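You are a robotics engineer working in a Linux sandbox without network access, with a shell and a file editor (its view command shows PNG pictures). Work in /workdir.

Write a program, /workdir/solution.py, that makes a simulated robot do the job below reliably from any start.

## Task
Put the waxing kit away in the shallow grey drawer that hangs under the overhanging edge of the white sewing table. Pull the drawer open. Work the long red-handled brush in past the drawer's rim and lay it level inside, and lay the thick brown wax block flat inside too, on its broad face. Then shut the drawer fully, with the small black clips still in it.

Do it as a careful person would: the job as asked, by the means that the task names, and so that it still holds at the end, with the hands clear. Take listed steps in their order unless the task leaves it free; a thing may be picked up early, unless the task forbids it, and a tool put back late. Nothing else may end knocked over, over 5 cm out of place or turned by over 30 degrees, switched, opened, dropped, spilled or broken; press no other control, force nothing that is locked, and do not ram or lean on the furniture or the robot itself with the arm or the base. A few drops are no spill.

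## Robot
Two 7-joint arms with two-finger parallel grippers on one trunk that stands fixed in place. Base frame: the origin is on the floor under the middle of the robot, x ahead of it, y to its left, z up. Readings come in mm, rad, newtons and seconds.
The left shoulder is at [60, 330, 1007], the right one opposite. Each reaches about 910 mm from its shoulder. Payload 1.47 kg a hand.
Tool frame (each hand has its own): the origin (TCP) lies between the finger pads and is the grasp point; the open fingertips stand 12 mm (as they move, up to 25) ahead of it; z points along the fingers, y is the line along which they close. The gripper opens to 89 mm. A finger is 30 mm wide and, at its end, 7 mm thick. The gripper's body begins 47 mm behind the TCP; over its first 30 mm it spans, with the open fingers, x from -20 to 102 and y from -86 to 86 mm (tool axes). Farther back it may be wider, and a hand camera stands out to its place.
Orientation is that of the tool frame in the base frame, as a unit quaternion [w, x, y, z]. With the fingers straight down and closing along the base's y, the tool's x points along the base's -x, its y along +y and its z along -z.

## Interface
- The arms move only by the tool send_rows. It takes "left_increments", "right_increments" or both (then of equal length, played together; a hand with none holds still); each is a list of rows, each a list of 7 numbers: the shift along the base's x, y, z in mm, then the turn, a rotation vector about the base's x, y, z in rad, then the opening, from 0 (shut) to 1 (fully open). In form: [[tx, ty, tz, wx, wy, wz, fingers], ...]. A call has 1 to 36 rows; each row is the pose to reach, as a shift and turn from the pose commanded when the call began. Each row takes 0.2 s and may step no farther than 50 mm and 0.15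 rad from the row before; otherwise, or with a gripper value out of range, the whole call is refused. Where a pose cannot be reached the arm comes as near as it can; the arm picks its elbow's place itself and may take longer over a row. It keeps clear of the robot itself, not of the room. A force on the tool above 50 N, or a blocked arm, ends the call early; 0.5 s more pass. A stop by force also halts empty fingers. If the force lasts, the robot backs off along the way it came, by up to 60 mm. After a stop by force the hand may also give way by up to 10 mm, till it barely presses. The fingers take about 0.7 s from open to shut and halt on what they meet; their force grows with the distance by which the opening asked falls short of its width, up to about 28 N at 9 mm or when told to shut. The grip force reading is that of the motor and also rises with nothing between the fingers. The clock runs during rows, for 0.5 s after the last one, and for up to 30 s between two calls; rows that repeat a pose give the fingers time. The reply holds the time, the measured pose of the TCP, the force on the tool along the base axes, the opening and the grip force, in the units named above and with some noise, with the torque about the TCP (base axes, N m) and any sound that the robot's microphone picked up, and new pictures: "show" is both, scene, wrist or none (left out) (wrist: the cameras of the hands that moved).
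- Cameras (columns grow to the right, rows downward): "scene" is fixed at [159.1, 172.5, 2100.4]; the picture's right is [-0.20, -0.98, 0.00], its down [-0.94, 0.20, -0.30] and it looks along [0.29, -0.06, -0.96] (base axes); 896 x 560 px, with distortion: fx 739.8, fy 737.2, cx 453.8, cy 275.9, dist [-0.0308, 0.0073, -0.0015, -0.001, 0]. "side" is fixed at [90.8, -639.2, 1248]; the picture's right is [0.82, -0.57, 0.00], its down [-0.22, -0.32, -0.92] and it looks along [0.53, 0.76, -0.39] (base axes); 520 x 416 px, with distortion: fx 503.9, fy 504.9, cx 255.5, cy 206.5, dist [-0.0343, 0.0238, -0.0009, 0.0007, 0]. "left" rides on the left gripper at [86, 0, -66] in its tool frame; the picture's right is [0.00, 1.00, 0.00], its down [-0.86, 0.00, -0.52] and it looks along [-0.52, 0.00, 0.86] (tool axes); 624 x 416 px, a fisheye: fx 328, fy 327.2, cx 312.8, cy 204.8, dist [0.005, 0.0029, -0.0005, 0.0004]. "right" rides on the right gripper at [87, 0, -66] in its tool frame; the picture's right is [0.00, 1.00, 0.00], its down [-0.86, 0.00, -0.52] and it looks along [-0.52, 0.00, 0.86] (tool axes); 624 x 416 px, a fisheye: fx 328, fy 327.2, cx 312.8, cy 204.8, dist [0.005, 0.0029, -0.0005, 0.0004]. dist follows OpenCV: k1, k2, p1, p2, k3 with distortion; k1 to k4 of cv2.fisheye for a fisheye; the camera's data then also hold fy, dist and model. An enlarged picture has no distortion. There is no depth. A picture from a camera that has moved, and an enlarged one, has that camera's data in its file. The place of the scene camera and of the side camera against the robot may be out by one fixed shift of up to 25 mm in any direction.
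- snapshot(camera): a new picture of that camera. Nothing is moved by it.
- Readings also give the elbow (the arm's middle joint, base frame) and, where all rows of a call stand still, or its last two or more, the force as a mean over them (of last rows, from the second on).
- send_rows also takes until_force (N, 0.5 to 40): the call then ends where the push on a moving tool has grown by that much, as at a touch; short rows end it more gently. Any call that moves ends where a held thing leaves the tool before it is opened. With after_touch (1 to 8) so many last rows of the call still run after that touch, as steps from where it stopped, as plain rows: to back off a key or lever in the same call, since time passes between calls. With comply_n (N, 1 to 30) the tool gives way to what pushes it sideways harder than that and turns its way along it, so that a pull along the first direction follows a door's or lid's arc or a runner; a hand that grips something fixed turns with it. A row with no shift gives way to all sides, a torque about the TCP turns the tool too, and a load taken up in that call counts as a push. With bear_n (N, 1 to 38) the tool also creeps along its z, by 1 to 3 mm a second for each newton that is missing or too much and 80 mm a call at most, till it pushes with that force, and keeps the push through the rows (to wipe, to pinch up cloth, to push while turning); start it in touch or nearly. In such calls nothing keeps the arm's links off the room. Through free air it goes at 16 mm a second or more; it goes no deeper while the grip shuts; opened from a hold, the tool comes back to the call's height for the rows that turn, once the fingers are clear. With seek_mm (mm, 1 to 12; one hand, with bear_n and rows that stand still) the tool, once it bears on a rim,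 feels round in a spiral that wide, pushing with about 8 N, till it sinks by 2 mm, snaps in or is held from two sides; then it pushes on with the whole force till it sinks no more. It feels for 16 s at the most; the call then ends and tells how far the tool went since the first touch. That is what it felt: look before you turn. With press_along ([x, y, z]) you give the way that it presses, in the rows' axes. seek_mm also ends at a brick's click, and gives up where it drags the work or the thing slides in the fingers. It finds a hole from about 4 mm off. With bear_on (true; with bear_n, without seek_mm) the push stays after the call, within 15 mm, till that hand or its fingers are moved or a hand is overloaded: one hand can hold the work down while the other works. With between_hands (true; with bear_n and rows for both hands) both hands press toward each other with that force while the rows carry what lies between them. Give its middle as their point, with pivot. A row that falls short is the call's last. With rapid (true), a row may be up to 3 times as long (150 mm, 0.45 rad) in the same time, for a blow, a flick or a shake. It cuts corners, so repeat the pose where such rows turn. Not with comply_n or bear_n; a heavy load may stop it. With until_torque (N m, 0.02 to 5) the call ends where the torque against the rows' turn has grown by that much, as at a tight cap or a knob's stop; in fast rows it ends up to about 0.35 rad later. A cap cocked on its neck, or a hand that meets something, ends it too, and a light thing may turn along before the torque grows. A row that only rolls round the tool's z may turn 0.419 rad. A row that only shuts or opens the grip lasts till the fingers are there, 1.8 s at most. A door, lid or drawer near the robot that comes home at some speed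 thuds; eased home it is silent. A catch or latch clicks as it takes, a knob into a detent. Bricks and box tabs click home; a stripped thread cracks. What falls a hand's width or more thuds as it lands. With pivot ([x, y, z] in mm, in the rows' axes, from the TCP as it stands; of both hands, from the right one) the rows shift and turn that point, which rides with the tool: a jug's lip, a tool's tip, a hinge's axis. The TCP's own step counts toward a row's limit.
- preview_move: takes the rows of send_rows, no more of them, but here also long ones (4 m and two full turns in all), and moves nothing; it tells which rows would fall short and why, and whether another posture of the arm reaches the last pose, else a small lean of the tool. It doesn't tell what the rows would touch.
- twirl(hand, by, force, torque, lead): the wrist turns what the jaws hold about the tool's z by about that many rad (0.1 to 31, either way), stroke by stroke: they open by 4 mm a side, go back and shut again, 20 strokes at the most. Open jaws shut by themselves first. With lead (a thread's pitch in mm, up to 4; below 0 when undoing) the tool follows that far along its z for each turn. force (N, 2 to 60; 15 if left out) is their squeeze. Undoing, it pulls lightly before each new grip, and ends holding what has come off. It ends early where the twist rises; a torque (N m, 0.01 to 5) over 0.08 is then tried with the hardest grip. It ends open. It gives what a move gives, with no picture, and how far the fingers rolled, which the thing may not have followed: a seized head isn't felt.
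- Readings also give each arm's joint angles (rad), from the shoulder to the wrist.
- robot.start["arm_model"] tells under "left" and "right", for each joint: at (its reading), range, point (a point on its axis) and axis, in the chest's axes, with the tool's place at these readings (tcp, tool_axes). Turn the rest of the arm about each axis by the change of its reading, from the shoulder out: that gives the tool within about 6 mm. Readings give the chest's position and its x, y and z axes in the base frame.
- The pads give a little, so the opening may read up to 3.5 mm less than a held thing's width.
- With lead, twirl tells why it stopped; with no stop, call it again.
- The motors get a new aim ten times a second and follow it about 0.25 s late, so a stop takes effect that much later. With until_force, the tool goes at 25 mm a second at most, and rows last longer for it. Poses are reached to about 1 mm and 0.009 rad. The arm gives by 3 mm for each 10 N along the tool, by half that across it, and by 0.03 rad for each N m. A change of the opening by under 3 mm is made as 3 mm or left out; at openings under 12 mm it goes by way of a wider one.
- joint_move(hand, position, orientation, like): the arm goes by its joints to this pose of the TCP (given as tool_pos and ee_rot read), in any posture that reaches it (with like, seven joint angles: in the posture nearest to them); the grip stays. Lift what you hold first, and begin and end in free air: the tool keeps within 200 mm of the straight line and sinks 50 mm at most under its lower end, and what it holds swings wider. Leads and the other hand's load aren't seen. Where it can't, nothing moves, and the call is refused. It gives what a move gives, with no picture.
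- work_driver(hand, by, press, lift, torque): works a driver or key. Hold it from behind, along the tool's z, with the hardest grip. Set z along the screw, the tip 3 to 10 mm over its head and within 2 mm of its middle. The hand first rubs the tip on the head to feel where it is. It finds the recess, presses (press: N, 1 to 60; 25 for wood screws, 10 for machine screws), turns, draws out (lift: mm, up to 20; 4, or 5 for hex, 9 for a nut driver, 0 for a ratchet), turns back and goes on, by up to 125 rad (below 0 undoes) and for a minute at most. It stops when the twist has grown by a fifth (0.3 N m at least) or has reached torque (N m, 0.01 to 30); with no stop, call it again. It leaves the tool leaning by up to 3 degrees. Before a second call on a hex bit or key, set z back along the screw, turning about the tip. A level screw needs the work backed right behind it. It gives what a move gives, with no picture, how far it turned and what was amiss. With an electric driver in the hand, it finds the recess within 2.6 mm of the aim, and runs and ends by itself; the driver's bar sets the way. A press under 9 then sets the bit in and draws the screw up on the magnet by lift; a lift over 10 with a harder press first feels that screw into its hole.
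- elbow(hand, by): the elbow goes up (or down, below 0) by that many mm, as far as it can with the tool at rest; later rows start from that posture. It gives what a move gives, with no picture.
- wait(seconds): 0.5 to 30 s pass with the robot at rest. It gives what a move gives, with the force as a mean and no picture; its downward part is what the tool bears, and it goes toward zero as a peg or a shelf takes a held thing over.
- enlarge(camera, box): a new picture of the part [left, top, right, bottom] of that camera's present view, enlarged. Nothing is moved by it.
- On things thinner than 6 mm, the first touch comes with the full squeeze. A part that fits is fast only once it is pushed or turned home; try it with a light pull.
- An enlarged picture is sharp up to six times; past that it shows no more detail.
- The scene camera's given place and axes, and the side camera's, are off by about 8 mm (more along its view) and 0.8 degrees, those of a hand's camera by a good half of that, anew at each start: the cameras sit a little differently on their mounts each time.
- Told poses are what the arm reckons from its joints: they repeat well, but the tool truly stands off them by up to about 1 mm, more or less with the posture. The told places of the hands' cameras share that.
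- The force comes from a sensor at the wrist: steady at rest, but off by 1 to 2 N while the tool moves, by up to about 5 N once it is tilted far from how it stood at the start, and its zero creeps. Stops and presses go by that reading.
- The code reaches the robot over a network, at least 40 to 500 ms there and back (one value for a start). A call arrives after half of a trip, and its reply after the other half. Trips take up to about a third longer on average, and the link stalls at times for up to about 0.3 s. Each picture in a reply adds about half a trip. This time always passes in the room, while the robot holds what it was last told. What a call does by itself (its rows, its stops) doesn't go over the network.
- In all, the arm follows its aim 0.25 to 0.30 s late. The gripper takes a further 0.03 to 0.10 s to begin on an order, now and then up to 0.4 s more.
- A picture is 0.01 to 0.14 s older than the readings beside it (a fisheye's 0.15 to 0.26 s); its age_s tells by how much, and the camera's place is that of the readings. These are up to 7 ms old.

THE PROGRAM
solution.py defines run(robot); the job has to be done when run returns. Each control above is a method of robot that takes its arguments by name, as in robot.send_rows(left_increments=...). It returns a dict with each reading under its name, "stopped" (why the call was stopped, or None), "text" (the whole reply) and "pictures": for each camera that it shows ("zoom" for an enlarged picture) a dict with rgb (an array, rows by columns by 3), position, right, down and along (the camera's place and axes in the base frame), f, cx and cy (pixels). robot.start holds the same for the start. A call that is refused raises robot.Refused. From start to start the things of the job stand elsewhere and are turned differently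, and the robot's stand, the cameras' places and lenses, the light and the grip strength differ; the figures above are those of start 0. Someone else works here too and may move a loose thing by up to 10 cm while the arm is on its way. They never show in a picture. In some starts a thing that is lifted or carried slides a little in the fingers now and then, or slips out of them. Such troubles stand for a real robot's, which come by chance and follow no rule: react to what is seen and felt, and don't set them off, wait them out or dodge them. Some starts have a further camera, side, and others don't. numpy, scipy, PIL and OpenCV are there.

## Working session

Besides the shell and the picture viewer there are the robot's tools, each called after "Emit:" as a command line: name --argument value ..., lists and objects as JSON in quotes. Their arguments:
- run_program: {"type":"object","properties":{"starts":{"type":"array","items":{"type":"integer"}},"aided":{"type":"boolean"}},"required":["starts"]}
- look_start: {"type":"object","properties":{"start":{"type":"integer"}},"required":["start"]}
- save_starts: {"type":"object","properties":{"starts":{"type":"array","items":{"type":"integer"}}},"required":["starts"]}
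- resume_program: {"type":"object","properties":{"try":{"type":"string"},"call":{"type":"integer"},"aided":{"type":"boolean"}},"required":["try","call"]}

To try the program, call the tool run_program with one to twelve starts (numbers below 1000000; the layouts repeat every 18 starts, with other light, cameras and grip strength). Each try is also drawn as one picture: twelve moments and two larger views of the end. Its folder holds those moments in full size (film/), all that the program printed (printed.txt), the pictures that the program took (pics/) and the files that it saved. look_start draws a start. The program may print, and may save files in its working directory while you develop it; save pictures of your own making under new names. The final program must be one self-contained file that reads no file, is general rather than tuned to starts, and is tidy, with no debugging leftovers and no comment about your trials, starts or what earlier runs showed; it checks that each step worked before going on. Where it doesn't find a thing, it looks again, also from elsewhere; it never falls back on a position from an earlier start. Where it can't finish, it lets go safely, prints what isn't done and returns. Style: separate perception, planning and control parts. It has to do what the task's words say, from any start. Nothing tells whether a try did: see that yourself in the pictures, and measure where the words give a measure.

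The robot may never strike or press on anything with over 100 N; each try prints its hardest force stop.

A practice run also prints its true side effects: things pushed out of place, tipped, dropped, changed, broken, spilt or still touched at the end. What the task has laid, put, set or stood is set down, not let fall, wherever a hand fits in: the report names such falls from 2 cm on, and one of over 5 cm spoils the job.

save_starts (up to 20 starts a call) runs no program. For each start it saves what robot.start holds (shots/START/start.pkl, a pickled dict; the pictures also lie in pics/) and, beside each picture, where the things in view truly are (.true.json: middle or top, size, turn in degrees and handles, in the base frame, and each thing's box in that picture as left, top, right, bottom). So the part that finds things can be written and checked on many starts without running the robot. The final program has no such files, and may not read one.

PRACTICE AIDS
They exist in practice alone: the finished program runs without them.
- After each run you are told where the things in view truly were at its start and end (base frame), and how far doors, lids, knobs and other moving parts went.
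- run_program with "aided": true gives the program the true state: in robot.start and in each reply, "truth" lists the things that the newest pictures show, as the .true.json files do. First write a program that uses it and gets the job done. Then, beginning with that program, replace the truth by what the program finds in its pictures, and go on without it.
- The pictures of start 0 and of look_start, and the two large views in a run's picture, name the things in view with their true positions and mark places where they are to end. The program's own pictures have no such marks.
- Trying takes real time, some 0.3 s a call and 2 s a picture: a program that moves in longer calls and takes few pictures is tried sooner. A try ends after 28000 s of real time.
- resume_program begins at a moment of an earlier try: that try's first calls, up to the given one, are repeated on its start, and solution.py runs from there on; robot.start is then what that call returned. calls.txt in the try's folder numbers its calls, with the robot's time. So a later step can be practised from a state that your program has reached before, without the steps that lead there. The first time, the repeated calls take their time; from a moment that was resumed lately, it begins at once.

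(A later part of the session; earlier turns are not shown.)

```bash
cd /workdir && cat dev/src/4_job.py dev/src/9_dev.py dev/build.sh dev/sum.py
```

```text
# ======================================================================================
# The job
# ======================================================================================

class Job:
    def __init__(self, robot):
        self.left, self.right = self.arms = Arm(robot, "left"), Arm(robot, "right")
        self.desk = None
        self.homes = {}       # for each hold, where the hand is with the drawer shut
        self.clips = None
        self.stowed = {}
        self.false_leads = []

    def use(self, arm):
        """Take the other arm out of the way, and this one up clear of the table's things."""
        self.rest(self.right if arm is self.left else self.left)
        arm.rise_to(self.desk.top_z + 125)
        return arm

    def rest(self, arm):
        pose = rest_pose(arm.shoulder, self.desk)
        if np.linalg.norm(arm.pose.at - pose.at) > 30:
            arm.rise_to(self.desk.top_z + 170)
            arm.swing(pose)

    def arm_near(self, y):
        return self.left if y > 0 else self.right

    def let_go(self):
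        """Set down what a hand still holds where it is, and take the hand off it."""
        for arm in self.arms:
            if arm.fingers == 0:
                if arm.held_width is not None:
                    arm.held_width = None
                    arm.feel(UP * (self.desk.floor_z + 20 - arm.pose.at[2]), force=4)
                arm.open(arm.width + 12)
                arm.feel(-60 * arm.pose.axes[:, 2], force=10)

    # ---- finding the drawer ----------------------------------------------------------

    def survey(self, arm, attempt):
        """Two high views ahead, which also show how the hand's camera is mounted."""
        arm.fingers, views = 1.0, []
        for pose in first_lookouts(arm.shoulder, attempt):
            arm.swing(pose)
            views.append(arm.look())
        arm.mount = measure_mount(views) or arm.mount
        return [view.remounted(arm.mount) for view in views]

    def find_desk(self):
        for attempt in range(3):
            left, right = cameras = [self.survey(arm, attempt) for arm in self.arms]
            table = find_table(left, right)
            for arm, views in zip(self.arms, cameras):
                y = arm.shoulder.sign * (135 + 50 * attempt)
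                views.append(arm.look_from(front_lookout(arm.shoulder, table, y)))
                views.append(arm.look_from(side_lookout(arm.shoulder, table, 1.3 * y)))
            fit = fit_desk(cameras, find_drawer(left + right, table))
            note("table", table, fit and fit[0])  # DEV
            if fit:
                frame, (self.left.mount, self.right.mount) = fit
                self.desk, self.homes = Desk(frame), {}
                return
        raise Trouble("the drawer was not found")

    # ---- moving the drawer -----------------------------------------------------------

    @property
    def drawer_arm(self):
        """The arm farther from the handle: the nearer one would fold up during the pull."""
        return self.arm_near(25 - self.desk.frame.at[1])

    def take_hold(self, arm, hold):
        ready = hold.pose(self.desk, arm.shoulder, back=35)
        arm.fingers = hold.opening / Gripper.FULL
        arm.move(ready.at_height(self.desk.top_z + 90))
        arm.move(ready, step=25)
        blocked = arm.feel(hold.pose(self.desk, arm.shoulder).at - arm.pose.at, force=6)
        return not blocked and hold.widths[0] <= arm.shut() <= hold.widths[1]

    def slide_drawer(self, hold, goal):
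        """Bring the drawer to an opening; at 0, ease it home against its stop."""
        arm = self.use(self.drawer_arm)
        inward, lag = self.desk.frame.axes[:, 0], 0.0
        if self.take_hold(arm, hold):
            home = self.homes.setdefault(hold, arm.pose.at + self.desk.opening * inward)

            def opening():
                # The hand may sit deeper or less deep on its hold, which shows in its height.
                x, _, z = (home - arm.pose.at) @ self.desk.frame.axes
                return float(x + z * np.tan(hold.lean))

            blocked = arm.feel(inward * (opening() - max(goal, 6)), force=40, step=8)
            if goal == 0:
                for force in (8, 15, 15):
                    if arm.feel(inward * min(opening() + 12, 30), force, step=1) and opening() < 1.5:
                        break
            elif not blocked:
                # Under load the hand trails its aim, and it catches up once it has let go.
                lag = float(np.clip(opening() - goal, -20, 20))
                arm.feel(inward * lag, force=10, step=2)
            self.desk = replace(self.desk, opening=max(0.0, opening()))
            note("slid", opening())  # DEV
        arm.open(hold.opening)
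        arm.feel(-32 * arm.pose.axes[:, 2] - lag * inward, force=10)

    def look_at_drawer(self, arm):
        """Views of the drawer, from above if it is open; they also tell how far that is."""
        if self.desk.opening > 60:
            lookouts, edges = drawer_lookouts(arm.shoulder, self.desk), RIM_EDGES
        else:
            lookouts, edges = [front_lookout(arm.shoulder, self.desk.drawer, 0)], PANEL_EDGES
        views = [self.use(arm).look_from(pose) for pose in lookouts]
        seen = measure_opening(views, self.desk, edges)
        note("opening", self.desk.opening, seen)  # DEV
        if abs(seen - self.desk.opening) > 5:
            self.desk = replace(self.desk, opening=max(0.0, seen))
        return views

    def open_drawer(self):
        for _ in range(3):
            for hold, least in ((HANDLE, 0), (PANEL_TOP, 100)):
                if least <= self.desk.opening < hold.farthest(self.desk) - 8:
                    self.slide_drawer(hold, hold.farthest(self.desk))
            if self.desk.opening < 5:
                self.use(self.drawer_arm)
                self.find_desk()
                continue
            view = self.look_at_drawer(self.right)[-1]
            if self.desk.opening > PANEL_TOP.farthest(self.desk) - 12:
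                self.clips = find_clips(view, self.desk)
                note("clips", len(self.clips), self.clips.min(0), self.clips.max(0))  # DEV
                return
        raise Trouble("the drawer did not come open")

    def shut_drawer(self):
        for _ in range(3):
            if self.desk.opening > HANDLE.farthest(self.desk) + 8:
                self.slide_drawer(PANEL_TOP, HANDLE.farthest(self.desk))
            if self.desk.opening <= HANDLE.farthest(self.desk) + 8:
                self.slide_drawer(HANDLE, 0)
            self.look_at_drawer(self.drawer_arm)
            if self.desk.opening < 2.5:
                return
        raise Trouble("the drawer did not go fully shut")

    # ---- putting a thing away --------------------------------------------------------

    def drawer_room(self):
        return DrawerRoom(self.desk, self.clips, self.stowed)

    def search_table(self, thing):
        """Look over the table from one place after another until the thing shows."""
        for y in (-190, 230, -400, 430, -20):
            y = y if thing is BRUSH else 40 - y
            arm = self.use(self.arm_near(y))
            view = arm.look_from(table_lookout(arm.shoulder, self.desk, y))
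            for found in find_on_table(view, thing, self.desk):
                note("sighting", thing.name, found.pose, found.quality, found.in_view)  # DEV
                tried = any(np.linalg.norm(found.pose.at - lead) < 35 for lead in self.false_leads)
                if found.quality > 0.6 and found.in_view > 0.3 and not tried:
                    return found.pose, TableRoom(self.drawer_room(), clutter_on_table(view, self.desk), thing, found.pose)
        self.false_leads.clear()
        raise Trouble(f"the {thing.name} was not found")

    def look_closer(self, arm, thing, grip, pose, height):
        """Where the thing lies as seen from this high over its grip, or None."""
        arm.move(arm.shoulder.within_reach((pose @ hand_on(thing, grip)).shifted(UP * height)))
        for found in find_on_table(arm.look(), thing, self.desk):
            note("closer", thing.name, found.pose, found.quality, found.in_view)  # DEV
            if found.quality > 0.62 and found.in_view > 0.75 and np.linalg.norm(found.pose.at - pose.at) < 130:
                return Pose.level(found.pose.at, pose.yaw + thing.turn_between(pose, found.pose))
        return None

    def reach_on_table(self, thing):
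        """Bring a hand down over the thing, following it if it is moved meanwhile."""
        pose = None
        for _ in range(8):
            if pose is None:
                pose, room = self.search_table(thing)
            arm = self.use(self.arm_near(pose.at[1]))
            grip = choose_grip(thing, pose, arm.shoulder, room)
            note("grip", grip)  # DEV
            lead, arm.fingers = pose, 1.0
            pose = self.look_closer(arm, thing, grip, lead, 110) if grip else None
            if pose is None:
                self.false_leads.append(lead.at)
            elif thing.apart(lead, pose) < 15:
                arm.fingers = min(1.0, (grip.width + room.PLAY) / Gripper.FULL)
                lead, pose = pose, self.look_closer(arm, thing, grip, pose, thing.height + 14)
                if pose is not None and thing.apart(lead, pose) < 15:
                    return arm, grip, pose, room
        raise Trouble(f"the {thing.name} could not be reached")

    def reach_in_drawer(self, arm, thing, pose):
        room = self.drawer_room()
        grip = choose_grip(thing, pose, arm.shoulder, room)
        note("grip", grip)  # DEV
        if grip is None:
            raise Trouble(f"the hand has no room round the {thing.name}")
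        pose = levelled(pose, grip)
        hand = pose @ hand_on(thing, grip)
        arm.fingers = (grip.width + room.PLAY) / Gripper.FULL
        arm.move(hand.at_height(self.desk.top_z + 60))
        return arm, grip, pose, room

    def grasp(self, arm, thing, grip, pose):
        """Shut the fingers on a thing below them. Returns its pose in the tool frame."""
        hand = pose @ hand_on(thing, grip)
        arm.move(hand.at_height(arm.pose.at[2]))
        if arm.feel(hand.at - arm.pose.at, force=4, step=3):
            if arm.pose.at[2] > hand.at[2] + 4:
                raise Trouble(f"the fingers met something on their way to the {thing.name}")
            arm.move(arm.pose.shifted(UP * (TIP_GAP + Gripper.tips(grip.width) - Gripper.tips(arm.width))))
        if abs(arm.shut() - grip.width) > 6:
            raise Trouble(f"the fingers missed the {thing.name}")
        arm.held_width = arm.width
        # The pads centre and square the thing; only what the hand missed along them remains.
        return hand_on(thing, grip).inverse().shifted(arm.pose.inner(hand.at) * [1, 0, 1])

    def set_down(self, arm, thing, grip, in_hand):
        """See how the thing sits in the fingers by now, and lower it onto a free place."""
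        for _ in range(3):
            expected = arm.pose @ in_hand
            seen = find_in_hand(arm.look(), thing, self.desk, expected)
            note("in hand", expected, seen.pose, np.degrees(seen.pose.tilt), seen.quality, seen.in_view)  # DEV
            now = seen.pose if seen.quality > 0.6 else expected
            lowest = now.outer(np.insert(thing.footprint, 2, 0, 1))[:, 2].min()
            sag = max(0.0, expected.at[2] - lowest)
            now = levelled(now, grip).at_height(expected.at[2])
            in_hand = arm.pose.inverse() @ now
            merit, place = self.drawer_room().best_place(thing, in_hand.inverse(), arm.width, arm.shoulder, now)
            note("place", merit, self.desk.drawer.inverse() @ place, place)  # DEV
            target, carrying = place @ in_hand.inverse(), arm.pose.at[2]
            arm.move(target.at_height(carrying), step=20)
            if not arm.feel(target.at + UP * (10 + sag) - arm.pose.at, force=5):
                arm.feel(-UP * (16 + sag), force=5, step=1.5)
            note("touch", arm.pose.at - target.at)  # DEV
            if arm.pose.at[2] < target.at[2] + thing.height:
                arm.open(arm.width + RELEASE_PLAY)
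                arm.feel(UP * 80, force=8)
                return
            arm.rise_to(carrying)
        raise Trouble(f"the {thing.name} did not get down to the drawer's floor")

    def stow(self, thing):
        """Lay the thing in the drawer; take it up again for as long as it doesn't lie well."""
        arm, inside = self.right, None
        for _ in range(7):
            slipped = False
            try:
                arm, grip, pose, room = (self.reach_in_drawer(arm, thing, inside.pose) if inside
                                         else self.reach_on_table(thing))
                in_hand = self.grasp(arm, thing, grip, pose)
                _, place = self.drawer_room().best_place(thing, in_hand.inverse(), arm.width, arm.shoulder, pose)
                for stop in room.route(thing, pose, place):
                    arm.move(arm.shoulder.within_reach(stop @ in_hand.inverse()), step=25)
                self.set_down(arm, thing, grip, in_hand)
            except Trouble as trouble:
                print("Setback:", trouble)
                slipped = isinstance(trouble, Slipped)
                self.let_go()
            inside = find_in_drawer(self.look_at_drawer(arm), thing, self.desk)
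            note("inside", inside and (inside.pose, np.degrees(inside.pose.tilt), inside.quality))  # DEV
            if inside and not slipped and self.drawer_room().lies_well(thing, inside.pose):
                self.stowed[thing] = inside.pose
                return
        raise Trouble(f"the {thing.name} could not be laid in the drawer")


def run(robot):
    job = Job(robot)
    steps = [("find the drawer", job.find_desk),
             ("open the drawer", job.open_drawer),
             ("lay the brush in it", lambda: job.stow(BRUSH)),
             ("lay the wax block in it", lambda: job.stow(BLOCK)),
             ("shut the drawer", job.shut_drawer)]
    for index, (_, step) in enumerate(steps):
        try:
            step()
        except (Trouble, robot.Refused) as trouble:
            job.let_go()
            print(f"Stopped, as {trouble}. Not done:", ", ".join(name for name, _ in steps[index:]))
            return
    print("Done")


# ---- development logging ----
import time as _time
_LOG = []
def _f(v):
    if isinstance(v, Pose): return "<%.1f %.1f %.1f @%.1f>" % (*v.at, np.degrees(v.yaw))
    if isinstance(v, Grip): return "G(%d %d w%d p%d)" % (v.along, round(np.degrees(v.yaw)), v.width, round(np.degrees(v.pitch)))
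    if isinstance(v, (tuple, list, np.ndarray)): return "(" + " ".join(_f(x) for x in v) + ")"
    if isinstance(v, (float, np.floating)): return "%.2f" % v
    return str(v)
def note(*a):
    _LOG.append("# " + " ".join(_f(v) for v in a))
class _Spy:
    def __init__(s, r): s.r = r; s.n = 0; s.start = r.start; s.Refused = r.Refused; s.t = _time.process_time()
    def __getattr__(s, k):
        def call(**kw):
            cpu = _time.process_time() - s.t
            rep = getattr(s.r, k)(**kw); s.n += 1
            h = "left" if "left_increments" in kw or kw.get("hand") == "left" else "right"
            if h + "_tool_pos" in rep:
                rows = kw.get(h + "_increments", [[0]*7])
                _LOG.append("%d t%.0f %s %s n%d d%s %s -> %s F%s w%s q%s %s %s %s" % (s.n, rep["time_s"], "cpu%.1f" % cpu if cpu > .5 else "", h[0], len(rows), np.round(rows[-1][:3]).astype(int).tolist(),
                    {a: b for a, b in kw.items() if a in ("until_force","comply_n")} or "", rep[h + "_tool_pos"], rep[h + "_force"], rep[h + "_gripper_width"], np.round(rep[h + "_joint angles"], 1).tolist(),
                    "STOP " + str(rep["stopped"]).replace("the force on the tool changed by as much as was asked", "touch") if rep["stopped"] else "", [l for l in rep["text"].split("\n") if not l.startswith(("left", "right", "chest", "time_s"))] or "",
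                    [(t["name"][-5:], t["centre"], t.get("yaw"), t.get("tilt")) for t in rep.get("truth", []) if t["name"] in ("paint brush", "leather wax block")] if rep.get("pictures") and "truth" in rep else ""))
            s.t = _time.process_time()
            return rep
        return call
_VIEWS = []
_look = Arm.look
def _look2(self):
    v = _look(self); _VIEWS.append(dict(picture=v.picture, at=v.tool.at, axes=v.tool.axes, opening=v.opening, mount=np.r_[self.mount.at, turn_vector(self.mount.axes)], tag=__import__('sys')._getframe(1).f_code.co_name, side=self.side, truth=self.reply.get("truth"), call=self.robot.n))
    _LOG[-1] = "%d VIEW %d " % (self.robot.n, len(_VIEWS) - 1) + " ".join("%s%s@%s/%s" % (t["name"][-5:], t["centre"], t.get("yaw"), t.get("tilt")) for t in self.reply.get("truth", []) if t["name"] in ("paint brush", "leather wax block")).replace(".0", "")
    return v
Arm.look = _look2
_run = run
_print = print
def print(*a):
    note("PRINT", *a); _print(*a)
def run(robot):
    try: _run(_Spy(robot))
    finally:
        import pickle; pickle.dump(_VIEWS, open("views.pkl", "wb"))
        open("log.txt", "w").write("\n".join(_LOG).replace(", ", ",") + "\n")
#!/bin/bash
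cd /workdir
if [ "$1" = final ]; then cat dev/src/[0-4]_*.py | grep -v '# DEV$' > solution.py; else cat dev/src/*.py > solution.py; fi
python3 -c "import ast;ast.parse(open('solution.py').read())" && python3 -B -c "import solution"
import sys,glob,re
H=[(605,-50),(605,-100),(555,-50),(605,-50),(555,-50),(605,-50),(505,-100),(555,-100),(605,0),(555,-50),(505,100),(605,-100),(555,0),(555,-150),(555,-50),(555,-50),(405,0),(505,0)]
for f in sorted(glob.glob(f'/workdir/runs/{sys.argv[1]}_*/log.txt'),key=lambda f:int(f.split('start')[1].split('/')[0])):
    s=int(f.split('start')[1].split('/')[0]); o=[str(s)]
    for l in open(f):
        n=[float(x) for x in re.findall(r'-?\d+\.?\d*',l)]
        if l.startswith('# table'): o.append('desk(%.1f %.1f %.1f @%.1f)'%(n[4]-H[s%18][0],n[5]-H[s%18][1],n[6]-740,n[7]) if len(n)>4 else 'DESK-NONE')
        elif l.startswith('# opening'): o.append('o%.0f%+.1f'%(n[0],n[1]-n[0]))
        elif l.startswith('# grip'): o.append(l[7:].strip())
        elif l.startswith('# clips'): o.append('c%d'%n[0])
        elif l.startswith('# in hand'): o.append('h(%.0f %.0f %.0f t%.0f q%.2f)'%(n[4]-n[0],n[5]-n[1],n[6]-n[2],n[8],n[9])+('HIGH' if n[2]>900 else ''))
        elif l.startswith('# place'): o.append('m%.0f'%n[0])
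        elif l.startswith('# touch'): o.append('z%.1f'%n[2])
        elif l.startswith('# resting'): o.append('q%.2f/%.2f'%(n[0],n[1]))
        elif l.startswith('# PRINT'): o.append(l[8:].strip())
    print(' '.join(o))
```

```bash
cd /workdir && for s in 5 9; do echo == $s; grep -n -B8 -A14 "Setback" runs/012_start$s/log.txt | cut -c1-260; done
```

```text
== 5
81-64 t179 cpu0.6 l n5 d[5,1,-74]  -> [778.3,126.4,878.8] F[0.0,-0.2,-0.1] w88.7 q[0.3,0.9,-0.1,1.0,0.2,1.0,-0.4]   
82-65 VIEW 18 brush[470,-16,720]@-102/0 block[778,123,831]@-121/0
83-# closer wax block <779.5 125.1 830.4 @59.1> 0.96 1.00
84-66 t182 cpu0.5 l n3 d[-1,0,0]  -> [777.3,126.6,878.9] F[0.1,-0.2,0.1] w88.7 q[0.3,0.9,-0.1,1.0,0.2,1.0,-0.4]   
85-67 t185  l n12 d[0,0,-36] {'until_force': 4} -> [778.1,126.1,843.4] F[0.0,-0.2,0.3] w88.7 q[0.3,0.9,-0.1,1.1,0.2,0.9,-0.4]   
86-68 t187  l n3 d[0,0,0]  -> [777.8,126.5,843.3] F[0.4,-0.3,0.3] w70.0 q[0.3,0.9,-0.1,1.1,0.2,0.9,-0.4]   
87-69 t189  l n5 d[0,0,35]  -> [777.8,125.7,877.7] F[0.0,-0.3,-0.7] w70.0 q[0.3,0.9,-0.1,1.0,0.2,1.0,-0.4]   
88-70 t193  l n24 d[-92,-2,1]  -> [697.4,123.6,878.4] F[-0.2,0.0,-0.2] w0.0 q[0.7,0.8,-0.5,1.3,0.2,1.0,1.0] STOP stopped in row 18 (left hand): the held thing left the tool; the commanded pose is now the measured one ['stopped in row 18 (left hand): the held t
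89:# PRINT Setback: what the left hand held has left the fingers
90-71 t195  l n2 d[0,0,0]  -> [697.5,123.8,878.5] F[-0.1,0.1,-0.3] w11.9 q[0.7,0.8,-0.5,1.3,0.2,1.0,1.0]   
91-72 t198  l n12 d[-10,-10,58] {'until_force': 10} -> [688.0,113.9,936.7] F[-0.1,0.0,-0.2] w11.9 q[0.7,0.7,-0.5,1.3,0.1,1.2,1.1]   
92-73 t199  l n3 d[0,0,8]  -> [688.1,113.7,944.3] F[0.1,0.0,-0.2] w11.9 q[0.7,0.7,-0.5,1.2,0.1,1.2,1.1]   
93-74 t206  l n32 d[-102,-209,50]  -> [586.3,-94.2,994.7] F[-0.1,-0.1,-0.1] w88.7 q[0.7,0.9,0.0,0.6,-0.0,1.6,-0.9]   
94-75 VIEW 19 brush[470,-16,720]@-102/0 block[713,126,831]@-59/0
95-76 t210  l n6 d[-94,16,0]  -> [492.4,-79.0,994.4] F[-0.1,-0.1,0.1] w88.7 q[0.7,0.4,0.0,1.4,0.0,1.3,-0.8]   
96-77 VIEW 20 brush[470,-16,720]@-102/0 block[713,126,831]@-59/0
97-# opening 238.30 237.30
98-# inside None
99-78 t216  l n20 d[150,309,85]  -> [642.8,229.8,1080.0] F[-0.1,-0.2,-0.1] w88.7 q[0.2,0.2,-0.1,1.5,-0.0,1.2,-2.7]   
100-79 VIEW 21 brush[470,-16,720]@-102/0 block[713,126,831]@-59/0
101-# sighting wax block <714.9 126.7 830.4 @120.3> 0.95 1.00
102-# grip G(0 0 w45 p0)
103-80 t225 cpu2.0 l n26 d[61,-99,-125]  -> [702.6,130.4,954.5] F[-0.2,0.0,-0.1] w88.7 q[0.4,0.8,-0.3,0.9,0.2,1.4,-0.8]   
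== 9
82-# closer wax block <659.6 191.4 832.9 @38.7> 0.96 1.00
83-66 t172 cpu0.5 l n5 d[0,0,-75]  -> [659.5,191.4,882.7] F[0.1,0.1,-0.4] w66.9 q[0.2,0.6,0.1,1.5,-0.1,1.1,-2.2]   
84-67 VIEW 18 brush[416,-24,720]@-102/0 block[659,192,831]@-141/0
85-# closer wax block <658.9 191.2 832.9 @38.8> 0.97 1.00
86-68 t175  l n3 d[-1,0,0]  -> [658.8,190.9,883.2] F[0.3,-0.1,0.1] w66.9 q[0.2,0.6,0.1,1.5,-0.1,1.1,-2.2]   
87-69 t178  l n13 d[0,0,-36] {'until_force': 4} -> [658.5,191.4,846.3] F[0.3,-0.1,-0.1] w66.9 q[0.2,0.6,0.1,1.6,-0.1,1.0,-2.2]   
88-70 t180  l n3 d[0,0,0]  -> [658.5,191.4,846.4] F[0.3,0.0,-0.1] w44.8 q[0.2,0.6,0.1,1.6,-0.1,1.0,-2.2]   
89-71 t182  l n5 d[0,0,35]  -> [659.5,190.9,882.1] F[0.3,-0.2,-0.2] w22.1 q[0.1,0.6,0.1,1.5,-0.1,1.1,-2.2] STOP stopped in row 5 (left hand): the held thing left the tool; the commanded pose is now the measured one ['stopped in row 5 (left hand): the held thin
90:# PRINT Setback: what the left hand held has left the fingers
91-72 t183  l n2 d[0,0,0]  -> [659.4,191.1,881.7] F[0.2,-0.1,-0.1] w33.9 q[0.1,0.6,0.1,1.5,-0.1,1.1,-2.2]   
92-73 t186  l n12 d[0,0,60] {'until_force': 10} -> [659.4,190.9,942.7] F[0.3,0.3,-0.2] w33.9 q[0.1,0.5,0.1,1.4,-0.1,1.2,-2.2]   
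93-74 t188  l n3 d[0,0,4]  -> [659.5,191.0,946.8] F[0.1,0.0,-0.1] w33.9 q[0.1,0.5,0.1,1.4,-0.1,1.2,-2.2]   
94-75 t191  l n13 d[-124,-287,50]  -> [535.3,-96.1,996.4] F[0.2,0.1,-0.2] w89.0 q[0.7,0.6,0.1,1.1,-0.1,1.4,-0.8]   
95-76 VIEW 19 brush[416,-24,720]@-102/0 block[659,192,831]@-140/0
96-77 t194  l n6 d[-94,15,0]  -> [441.2,-80.8,996.6] F[0.0,-0.2,-0.6] w89.0 q[0.7,0.3,0.2,1.6,-0.0,1.3,-0.7]   
97-78 VIEW 20 brush[416,-24,720]@-102/0 block[659,192,831]@-140/0
98-# opening 238.40 236.40
99-# inside None
100-79 t200  l n20 d[149,311,86]  -> [590.3,230.0,1081.8] F[0.5,0.3,-0.5] w89.0 q[0.3,0.0,-0.1,1.8,-0.1,1.1,-2.7]   
101-80 VIEW 21 brush[416,-24,720]@-102/0 block[659,192,831]@-140/0
102-# sighting wax block <660.1 191.2 832.9 @39.5> 0.95 1.00
103-# grip G(0 0 w45 p0)
104-81 t205 cpu1.6 l n10 d[70,-39,-125]  -> [660.3,190.9,957.3] F[0.0,-0.3,-0.1] w89.0 q[0.3,0.5,-0.1,1.4,0.1,1.3,-2.3]   
```

Emit:
run_program --starts '[0,6,11,12,13,14,15,17]' --aided true

```text
start 0: the program ran to its end; ended at 306 s after 95 calls; force stops 0; side effects: none; picture: runs/013_start0/film.png
truly, at the start (base frame, mm): sewing table drawer middle [760.0, -50.0, 727.0], slid to 0.0 (shut 0.0, open 240.0); paint brush middle [671.0, -173.0, 828.0], turned 82.0 degrees; leather wax block middle [813.0, 384.0, 831.0], turned 171.0 degrees; ink pad middle [825.0, -100.0, 828.0], turned -90.0 degrees; draw cord job card middle [802.0, -233.0, 820.0], turned -84.0 degrees
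truly, at the end (base frame, mm): sewing table drawer middle [760.0, -50.0, 727.0], slid to 0.0 (shut 0.0, open 240.0); paint brush middle [805.0, -21.0, 720.0], turned -75.0 degrees; leather wax block middle [703.0, 18.0, 723.0], turned -178.0 degrees; ink pad middle [825.0, -100.0, 828.0], turned -90.0 degrees; rubber stamp middle [820.0, 0.0, 859.0], turned -90.0 degrees; draw cord job card middle [802.0, -233.0, 820.0], turned -84.0 degrees; leather tab job card middle [825.0, -372.0, 820.0], turned -98.0 degrees
truly, parts that move: sewing table drawer slides from 0 (shut) to 240 (open) mm: 0 at the start, 0 to 239.7 on the way, 0 at the end; right buckle barb slides from 0 (shut) to 4 (open) mm: -0 at the start, -0 to -0 on the way, -0 at the end; air valve ball slides from 0 (shut) to 2 (open) mm: -0 at the start, -0 to -0 on the way, -0 at the end
Done

start 6: the program ran to its end; ended at 306 s after 100 calls; force stops 0; side effects: none; picture: runs/013_start6/film.png
truly, at the start (base frame, mm): sewing table drawer middle [660.0, -100.0, 727.0], slid to 0.0 (shut 0.0, open 240.0); paint brush middle [616.0, -391.0, 828.0], turned 76.0 degrees; leather wax block middle [627.0, 210.0, 831.0], turned -20.0 degrees; rubber stamp middle [720.0, -50.0, 859.0], turned -90.0 degrees; draw cord job card middle [702.0, -283.0, 820.0], turned -84.0 degrees; ink pad middle [725.0, -150.0, 828.0], turned -90.0 degrees
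truly, at the end (base frame, mm): sewing table drawer middle [660.0, -100.0, 727.0], slid to -0.0 (shut 0.0, open 240.0); paint brush middle [605.0, -72.0, 720.0], turned -103.0 degrees; leather wax block middle [692.0, -22.0, 723.0], turned -130.0 degrees; ink pad middle [725.0, -150.0, 828.0], turned -90.0 degrees; rubber stamp middle [720.0, -50.0, 859.0], turned -90.0 degrees; draw cord job card middle [702.0, -283.0, 820.0], turned -84.0 degrees; leather tab job card middle [725.0, -422.0, 820.0], turned -98.0 degrees
truly, parts that move: sewing table drawer slides from 0 (shut) to 240 (open) mm: 0 at the start, 0 to 238.3 on the way, -0 at the end; right buckle barb slides from 0 (shut) to 4 (open) mm: -0 at the start, -0 to -0 on the way, -0 at the end; digital scale tare button slides from 0 (shut) to 2 (open) mm: -0 at the start, -0 to -0 on the way, -0 at the end
Done

start 11: the program ran to its end; ended at 263 s after 95 calls; force stops 0; side effects: none; picture: runs/013_start11/film.png
truly, at the start (base frame, mm): sewing table drawer middle [760.0, -100.0, 727.0], slid to 0.0 (shut 0.0, open 240.0); paint brush middle [679.0, -259.0, 828.0], turned 73.0 degrees; leather wax block middle [715.0, 254.0, 831.0], turned -125.0 degrees; draw cord job card middle [802.0, -283.0, 820.0], turned -84.0 degrees; leather tab job card middle [825.0, -422.0, 820.0], turned -98.0 degrees; ink pad middle [825.0, -150.0, 828.0], turned -90.0 degrees; rubber stamp middle [820.0, -50.0, 859.0], turned -90.0 degrees; steel dee ring middle [951.0, -395.0, 826.0], turned 80.0 degrees
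truly, at the end (base frame, mm): sewing table drawer middle [760.0, -100.0, 727.0], slid to 0.0 (shut 0.0, open 240.0); paint brush middle [706.0, -74.0, 720.0], turned -102.0 degrees; leather wax block middle [793.0, -20.0, 723.0], turned -130.0 degrees; ink pad middle [825.0, -150.0, 828.0], turned -90.0 degrees; rubber stamp middle [820.0, -50.0, 859.0], turned -90.0 degrees; draw cord job card middle [802.0, -283.0, 820.0], turned -84.0 degrees
truly, parts that move: sewing table drawer slides from 0 (shut) to 240 (open) mm: 0 at the start, 0 to 238.2 on the way, 0 at the end
Done

start 12: the program ran to its end; ended at 307 s after 113 calls; force stops 0; side effects: none; picture: runs/013_start12/film.png
truly, at the start (base frame, mm): sewing table drawer middle [710.0, 0.0, 727.0], slid to 0.0 (shut 0.0, open 240.0); paint brush middle [639.0, -288.0, 828.0], turned 58.0 degrees; leather wax block middle [648.0, 149.0, 831.0], turned 100.0 degrees; rubber stamp middle [770.0, 50.0, 859.0], turned -90.0 degrees
truly, at the end (base frame, mm): sewing table drawer middle [710.0, 0.0, 727.0], slid to -0.0 (shut 0.0, open 240.0); paint brush middle [656.0, 28.0, 720.0], turned -103.0 degrees; leather wax block middle [741.0, 79.0, 723.0], turned 50.0 degrees; ink pad middle [775.0, -50.0, 828.0], turned -90.0 degrees; rubber stamp middle [770.0, 50.0, 859.0], turned -90.0 degrees; draw cord job card middle [752.0, -183.0, 820.0], turned -84.0 degrees; leather tab job card middle [775.0, -322.0, 820.0], turned -98.0 degrees
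truly, parts that move: sewing table drawer slides from 0 (shut) to 240 (open) mm: 0 at the start, 0 to 238.6 on the way, -0 at the end; right buckle barb slides from 0 (shut) to 4 (open) mm: -0 at the start, -0 to -0 on the way, -0 at the end
Setback: what the right hand held has left the fingers
Done

start 13: the program ran to its end; ended at 245 s after 94 calls; force stops 0; side effects: none; picture: runs/013_start13/film.png
truly, at the start (base frame, mm): sewing table drawer middle [710.0, -150.0, 727.0], slid to 0.0 (shut 0.0, open 240.0); paint brush middle [625.0, -322.0, 828.0], turned -69.0 degrees; leather wax block middle [778.0, 248.0, 831.0], turned 9.0 degrees; ink pad middle [775.0, -200.0, 828.0], turned -90.0 degrees
truly, at the end (base frame, mm): sewing table drawer middle [710.0, -150.0, 727.0], slid to 0.0 (shut 0.0, open 240.0); paint brush middle [655.0, -125.0, 720.0], turned -103.0 degrees; leather wax block middle [740.0, -73.0, 723.0], turned -60.0 degrees; ink pad middle [775.0, -200.0, 828.0], turned -90.0 degrees; rubber stamp middle [770.0, -100.0, 859.0], turned -90.0 degrees; draw cord job card middle [752.0, -333.0, 820.0], turned -84.0 degrees
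truly, parts that move: sewing table drawer slides from 0 (shut) to 240 (open) mm: 0 at the start, 0 to 238.2 on the way, 0 at the end; air valve ball slides from 0 (shut) to 2 (open) mm: -0 at the start, -0 to -0 on the way, -0 at the end
Done

start 14: the program ran to its end; ended at 300 s after 112 calls; force stops 0; side effects: none; picture: runs/013_start14/film.png
truly, at the start (base frame, mm): sewing table drawer middle [710.0, -50.0, 727.0], slid to 0.0 (shut 0.0, open 240.0); paint brush middle [656.0, -342.0, 828.0], turned 77.0 degrees; leather wax block middle [744.0, 184.0, 831.0], turned -71.0 degrees; draw cord job card middle [752.0, -233.0, 820.0], turned -84.0 degrees; leather tab job card middle [775.0, -372.0, 820.0], turned -98.0 degrees; ink pad middle [775.0, -100.0, 828.0], turned -90.0 degrees; steel dee ring middle [901.0, -345.0, 826.0], turned 80.0 degrees; steel dee ring middle [906.0, -304.0, 826.0], turned -65.0 degrees; steel dee ring middle [904.0, -387.0, 826.0], turned -160.0 degrees; dee ring tray middle [925.0, -345.0, 831.0], turned -90.0 degrees; rubber stamp middle [770.0, 0.0, 859.0], turned -90.0 degrees; sponge middle [935.0, -215.0, 836.0]; steel dee ring middle [946.0, -303.0, 826.0], turned 20.0 degrees; steel dee ring middle [949.0, -346.0, 826.0], turned -105.0 degrees; steel dee ring middle [944.0, -386.0, 826.0], turned 110.0 degrees
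truly, at the end (base frame, mm): sewing table drawer middle [710.0, -50.0, 727.0], slid to 0.0 (shut 0.0, open 240.0); paint brush middle [654.0, -22.0, 720.0], turned -102.0 degrees; leather wax block middle [741.0, 32.0, 723.0], turned -128.0 degrees; ink pad middle [775.0, -100.0, 828.0], turned -90.0 degrees; rubber stamp middle [770.0, 0.0, 859.0], turned -90.0 degrees; draw cord job card middle [752.0, -233.0, 820.0], turned -84.0 degrees
truly, parts that move: sewing table drawer slides from 0 (shut) to 240 (open) mm: 0 at the start, 0 to 237.4 on the way, 0 at the end; left buckle barb slides from 0 (shut) to 4 (open) mm: -0 at the start, -0 to -0 on the way, -0 at the end
Setback: what the left hand held has left the fingers
Done

start 15: the program ran to its end; ended at 263 s after 98 calls; force stops 0; side effects: none; picture: runs/013_start15/film.png
truly, at the start (base frame, mm): sewing table drawer middle [710.0, -50.0, 727.0], slid to 0.0 (shut 0.0, open 240.0); paint brush middle [642.0, -106.0, 828.0], turned -79.0 degrees; leather wax block middle [708.0, 156.0, 831.0], turned -83.0 degrees; rubber stamp middle [770.0, 0.0, 859.0], turned -90.0 degrees
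truly, at the end (base frame, mm): sewing table drawer middle [710.0, -50.0, 727.0], slid to 0.0 (shut 0.0, open 240.0); paint brush middle [754.0, -23.0, 720.0], turned -72.0 degrees; leather wax block middle [650.0, 14.0, 723.0], turned -165.0 degrees; ink pad middle [775.0, -100.0, 828.0], turned -90.0 degrees; rubber stamp middle [770.0, 0.0, 859.0], turned -90.0 degrees; draw cord job card middle [752.0, -233.0, 820.0], turned -84.0 degrees; leather tab job card middle [775.0, -372.0, 820.0], turned -98.0 degrees
truly, parts that move: sewing table drawer slides from 0 (shut) to 240 (open) mm: 0 at the start, 0 to 237.5 on the way, 0 at the end; right buckle barb slides from 0 (shut) to 4 (open) mm: -0 at the start, -0 to -0 on the way, -0 at the end
Done

start 17: the program ran to its end; ended at 257 s after 95 calls; force stops 0; side effects: none; picture: runs/013_start17/film.png
truly, at the start (base frame, mm): sewing table drawer middle [660.0, 0.0, 727.0], slid to 0.0 (shut 0.0, open 240.0); paint brush middle [579.0, -49.0, 828.0], turned 99.0 degrees; leather wax block middle [569.0, 281.0, 831.0], turned -169.0 degrees; draw cord job card middle [702.0, -183.0, 820.0], turned -84.0 degrees; ink pad middle [725.0, -50.0, 828.0], turned -90.0 degrees
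truly, at the end (base frame, mm): sewing table drawer middle [660.0, 0.0, 727.0], slid to -0.0 (shut 0.0, open 240.0); paint brush middle [604.0, 27.0, 720.0], turned -102.0 degrees; leather wax block middle [690.0, 78.0, 723.0], turned 56.0 degrees; ink pad middle [725.0, -50.0, 828.0], turned -90.0 degrees; rubber stamp middle [720.0, 50.0, 859.0], turned -90.0 degrees; draw cord job card middle [702.0, -183.0, 820.0], turned -84.0 degrees; leather tab job card middle [725.0, -322.0, 820.0], turned -98.0 degrees
truly, parts that move: sewing table drawer slides from 0 (shut) to 240 (open) mm: 0 at the start, 0 to 238.1 on the way, -0 at the end; right buckle barb slides from 0 (shut) to 4 (open) mm: -0 at the start, -0 to -0 on the way, -0 at the end
Done
```

```bash
cd /workdir && python3 dev/sum.py 013; for s in 12 14; do echo == $s; grep -n -B5 -A9 "Setback" runs/013_start$s/log.txt | cut -c1-230; done
```

```text
0 desk(0.2 -0.3 -0.8 @-0.3) o239+1.5 c6412 G(-37 0 w24 p0) h(0 2 2 t1 q0.96)HIGH m6 z1.5 o239+2.0 q0.88/0.89 G(0 0 w45 p15) h(1 0 3 t1 q0.89) m10 z2.2 o239-0.5 q0.87/0.93 o0-1.5 Done
6 desk(-0.1 0.3 0.2 @-0.2) o238-0.5 c5918 G(-37 0 w24 p0) G(-37 0 w24 p0) h(0 2 1 t2 q0.95) m7 z0.9 o238-0.5 q0.87/0.88 G(0 0 w45 p0) h(0 0 -2 t2 q0.95) m12 z1.1 o238-2.0 q0.92/0.92 o0-1.5 Done
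11 desk(0.4 0.8 -0.3 @-0.2) o238+0.5 c6427 G(-37 0 w24 p0) h(0 2 2 t0 q0.93)HIGH m6 z1.2 o238+0.5 q0.87/0.89 G(0 0 w45 p0) h(-0 -0 -0 t1 q0.96) m11 z0.8 o238-1.0 q0.94/0.93 o0+0.0 Done
12 desk(-0.1 0.8 0.1 @0.1) o238+1.0 c6232 G(-37 0 w24 p0) Setback: what the right hand held has left the fingers o238+0.5 G(-37 0 w24 p0) h(0 2 1 t1 q0.93)HIGH m6 z1.0 o238+1.0 q0.85/0.87 G(0 0 w45 p0) h(3 5 -6 t6 q0.91) m12 z1.5 o238+0.0 q0.94/0.94 o0-0.5 Done
13 desk(-0.6 1.7 0.2 @0.0) o238-1.5 c6108 G(-37 0 w24 p0) h(1 2 1 t0 q0.96) m7 z1.6 o238-2.0 q0.88/0.89 G(0 180 w45 p8) h(0 -0 -1 t2 q0.87) m12 z0.9 o238+0.5 q0.93/0.93 o0-2.0 Done
14 desk(-1.2 -0.3 1.2 @-0.1) o238-0.5 c6084 G(-37 0 w24 p0) h(0 2 -5 t6 q0.93) m7 z6.8 o238-0.5 q0.89/0.90 G(0 0 w45 p8) Setback: what the left hand held has left the fingers o238-2.0 G(0 0 w45 p0) h(2 3 -5 t4 q0.93) m12 z1.3 o238-2.0 q0.94/0.93 o0-0.5 Done
15 desk(-0.7 -3.8 0.4 @0.0) o237+0.5 c6185 G(-37 0 w24 p0) G(-37 0 w24 p0) h(-1 2 1 t1 q0.96) m4 z1.4 o237+0.0 q0.89/0.90 G(0 180 w45 p0) h(0 0 -2 t2 q0.91) m11 z1.0 o237-1.0 q0.93/0.92 o0+0.5 Done
17 desk(-0.3 -0.0 0.1 @0.4) o238-0.5 c6083 G(-37 0 w24 p0) h(0 2 2 t0 q0.95)HIGH m6 z0.7 o238-0.5 q0.88/0.90 G(0 0 w45 p0) h(-3 5 -10 t5 q0.90) m10 z6.4 o238+0.0 q0.94/0.94 o0+2.0 Done
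== 12
47-# closer brush <638.6 -288.4 828.6 @57.7> 0.91 1.00
48-40 t105  r n3 d[0,0,0]  -> [618.5,-319.3,878.2] F[0.2,0.2,0.2] w46.0 q[0.0,0.4,0.0,1.8,0.0,1.0,2.2]   
49-41 t107  r n11 d[0,0,-31] {'until_force': 4} -> [619.4,-319.7,846.3] F[0.3,0.0,-0.1] w46.0 q[0.0,0.4,-0.0,1.8,0.0,0.9,2.1]   
50-42 t109  r n3 d[0,0,0]  -> [619.2,-319.9,847.3] F[0.3,0.0,0.4] w25.3 q[0.0,0.4,-0.0,1.8,0.0,0.9,2.1]   
51-43 t110  r n9 d[0,0,100]  -> [618.6,-319.8,916.5] F[0.1,0.1,0.0] w0.0 q[0.0,0.3,-0.0,1.7,0.0,1.1,2.1] STOP stopped in row 6 (right hand): the held thing left the tool; the commanded pose is now the measured one ['stopped in row
52:# PRINT Setback: what the right hand held has left the fingers
53-44 t112  r n2 d[0,0,0]  -> [618.8,-319.8,916.7] F[0.3,0.0,0.1] w12.0 q[0.0,0.3,-0.0,1.7,0.0,1.1,2.1]   
54-45 t115  r n13 d[0,0,60] {'until_force': 10} -> [618.6,-319.8,976.5] F[0.1,0.0,0.1] w12.0 q[0.0,0.3,-0.0,1.6,0.0,1.2,2.1]   
55-46 t120  r n23 d[-42,183,9]  -> [577.0,-137.2,985.7] F[0.1,-0.1,0.2] w88.7 q[0.1,0.3,0.3,1.7,-0.1,1.2,0.7]   
56-47 t126  r n24 d[-42,183,9]  -> [535.9,45.9,995.0] F[0.1,0.0,0.0] w88.7 q[0.3,0.5,0.6,1.3,-0.3,1.4,-0.7]   
57-48 VIEW 13 brush[638,-289,828]@57/0 block[648,149,831]@100/0
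58-49 t128  r n6 d[-94,-15,0]  -> [441.8,30.2,994.6] F[0.1,0.2,0.0] w88.7 q[0.2,0.2,0.6,1.8,-0.1,1.2,-0.7]   
59-50 VIEW 14 brush[638,-289,828]@57/0 block[648,149,831]@100/0
60-# opening 237.70 238.20
61-# inside None
== 14
84-66 t179  l n3 d[1,-1,0]  -> [743.5,183.5,885.0] F[0.0,0.1,0.1] w67.6 q[0.2,0.9,-0.0,1.0,0.1,1.2,-1.1]   
85-67 t182  l n13 d[0,0,-37] {'until_force': 4} -> [743.4,183.9,847.7] F[0.5,0.3,0.4] w67.6 q[0.2,0.9,-0.0,1.1,0.1,1.1,-1.1]   
86-68 t184  l n3 d[0,0,0]  -> [743.5,184.0,848.1] F[0.5,0.1,0.0] w44.9 q[0.2,0.9,-0.0,1.1,0.1,1.1,-1.1]   
87-69 t186  l n5 d[0,0,35]  -> [743.0,183.7,882.8] F[0.3,-0.1,-0.8] w44.9 q[0.2,0.9,-0.0,1.0,0.1,1.2,-1.1]   
88-70 t188  l n9 d[-109,0,0]  -> [639.9,183.2,882.9] F[0.2,0.1,-0.3] w0.0 q[0.2,0.4,-0.0,1.7,0.1,0.9,-1.0] STOP stopped in row 7 (left hand): the held thing left the tool; the commanded pose is now the measured one ['stopped in ro
89:# PRINT Setback: what the left hand held has left the fingers
90-71 t189  l n2 d[0,0,0]  -> [640.2,183.1,883.0] F[0.3,0.0,-0.1] w12.0 q[0.2,0.4,-0.0,1.7,0.1,0.9,-1.0]   
91-72 t192  l n12 d[-4,7,59] {'until_force': 10} -> [636.6,190.5,942.9] F[0.1,0.3,-0.1] w12.0 q[0.2,0.4,-0.0,1.7,0.1,1.0,-1.0]   
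92-73 t194  l n3 d[0,0,3]  -> [636.3,190.4,946.1] F[0.3,0.2,-0.2] w12.0 q[0.2,0.4,-0.0,1.7,0.1,1.0,-1.0]   
93-74 t197  l n13 d[-102,-286,50]  -> [533.9,-95.6,995.0] F[0.0,0.2,-0.1] w88.4 q[0.6,0.6,0.2,1.1,-0.1,1.4,-0.8]   
94-75 VIEW 19 brush[416,-22,720]@-102/0 block[692,184,831]@-67/0
95-76 t200  l n6 d[-93,15,1]  -> [441.4,-80.1,996.2] F[0.3,0.2,0.1] w88.4 q[0.6,0.3,0.2,1.6,-0.1,1.3,-0.7]   
96-77 VIEW 20 brush[416,-22,720]@-102/0 block[692,184,831]@-67/0
97-# opening 237.50 235.50
98-# inside None
```

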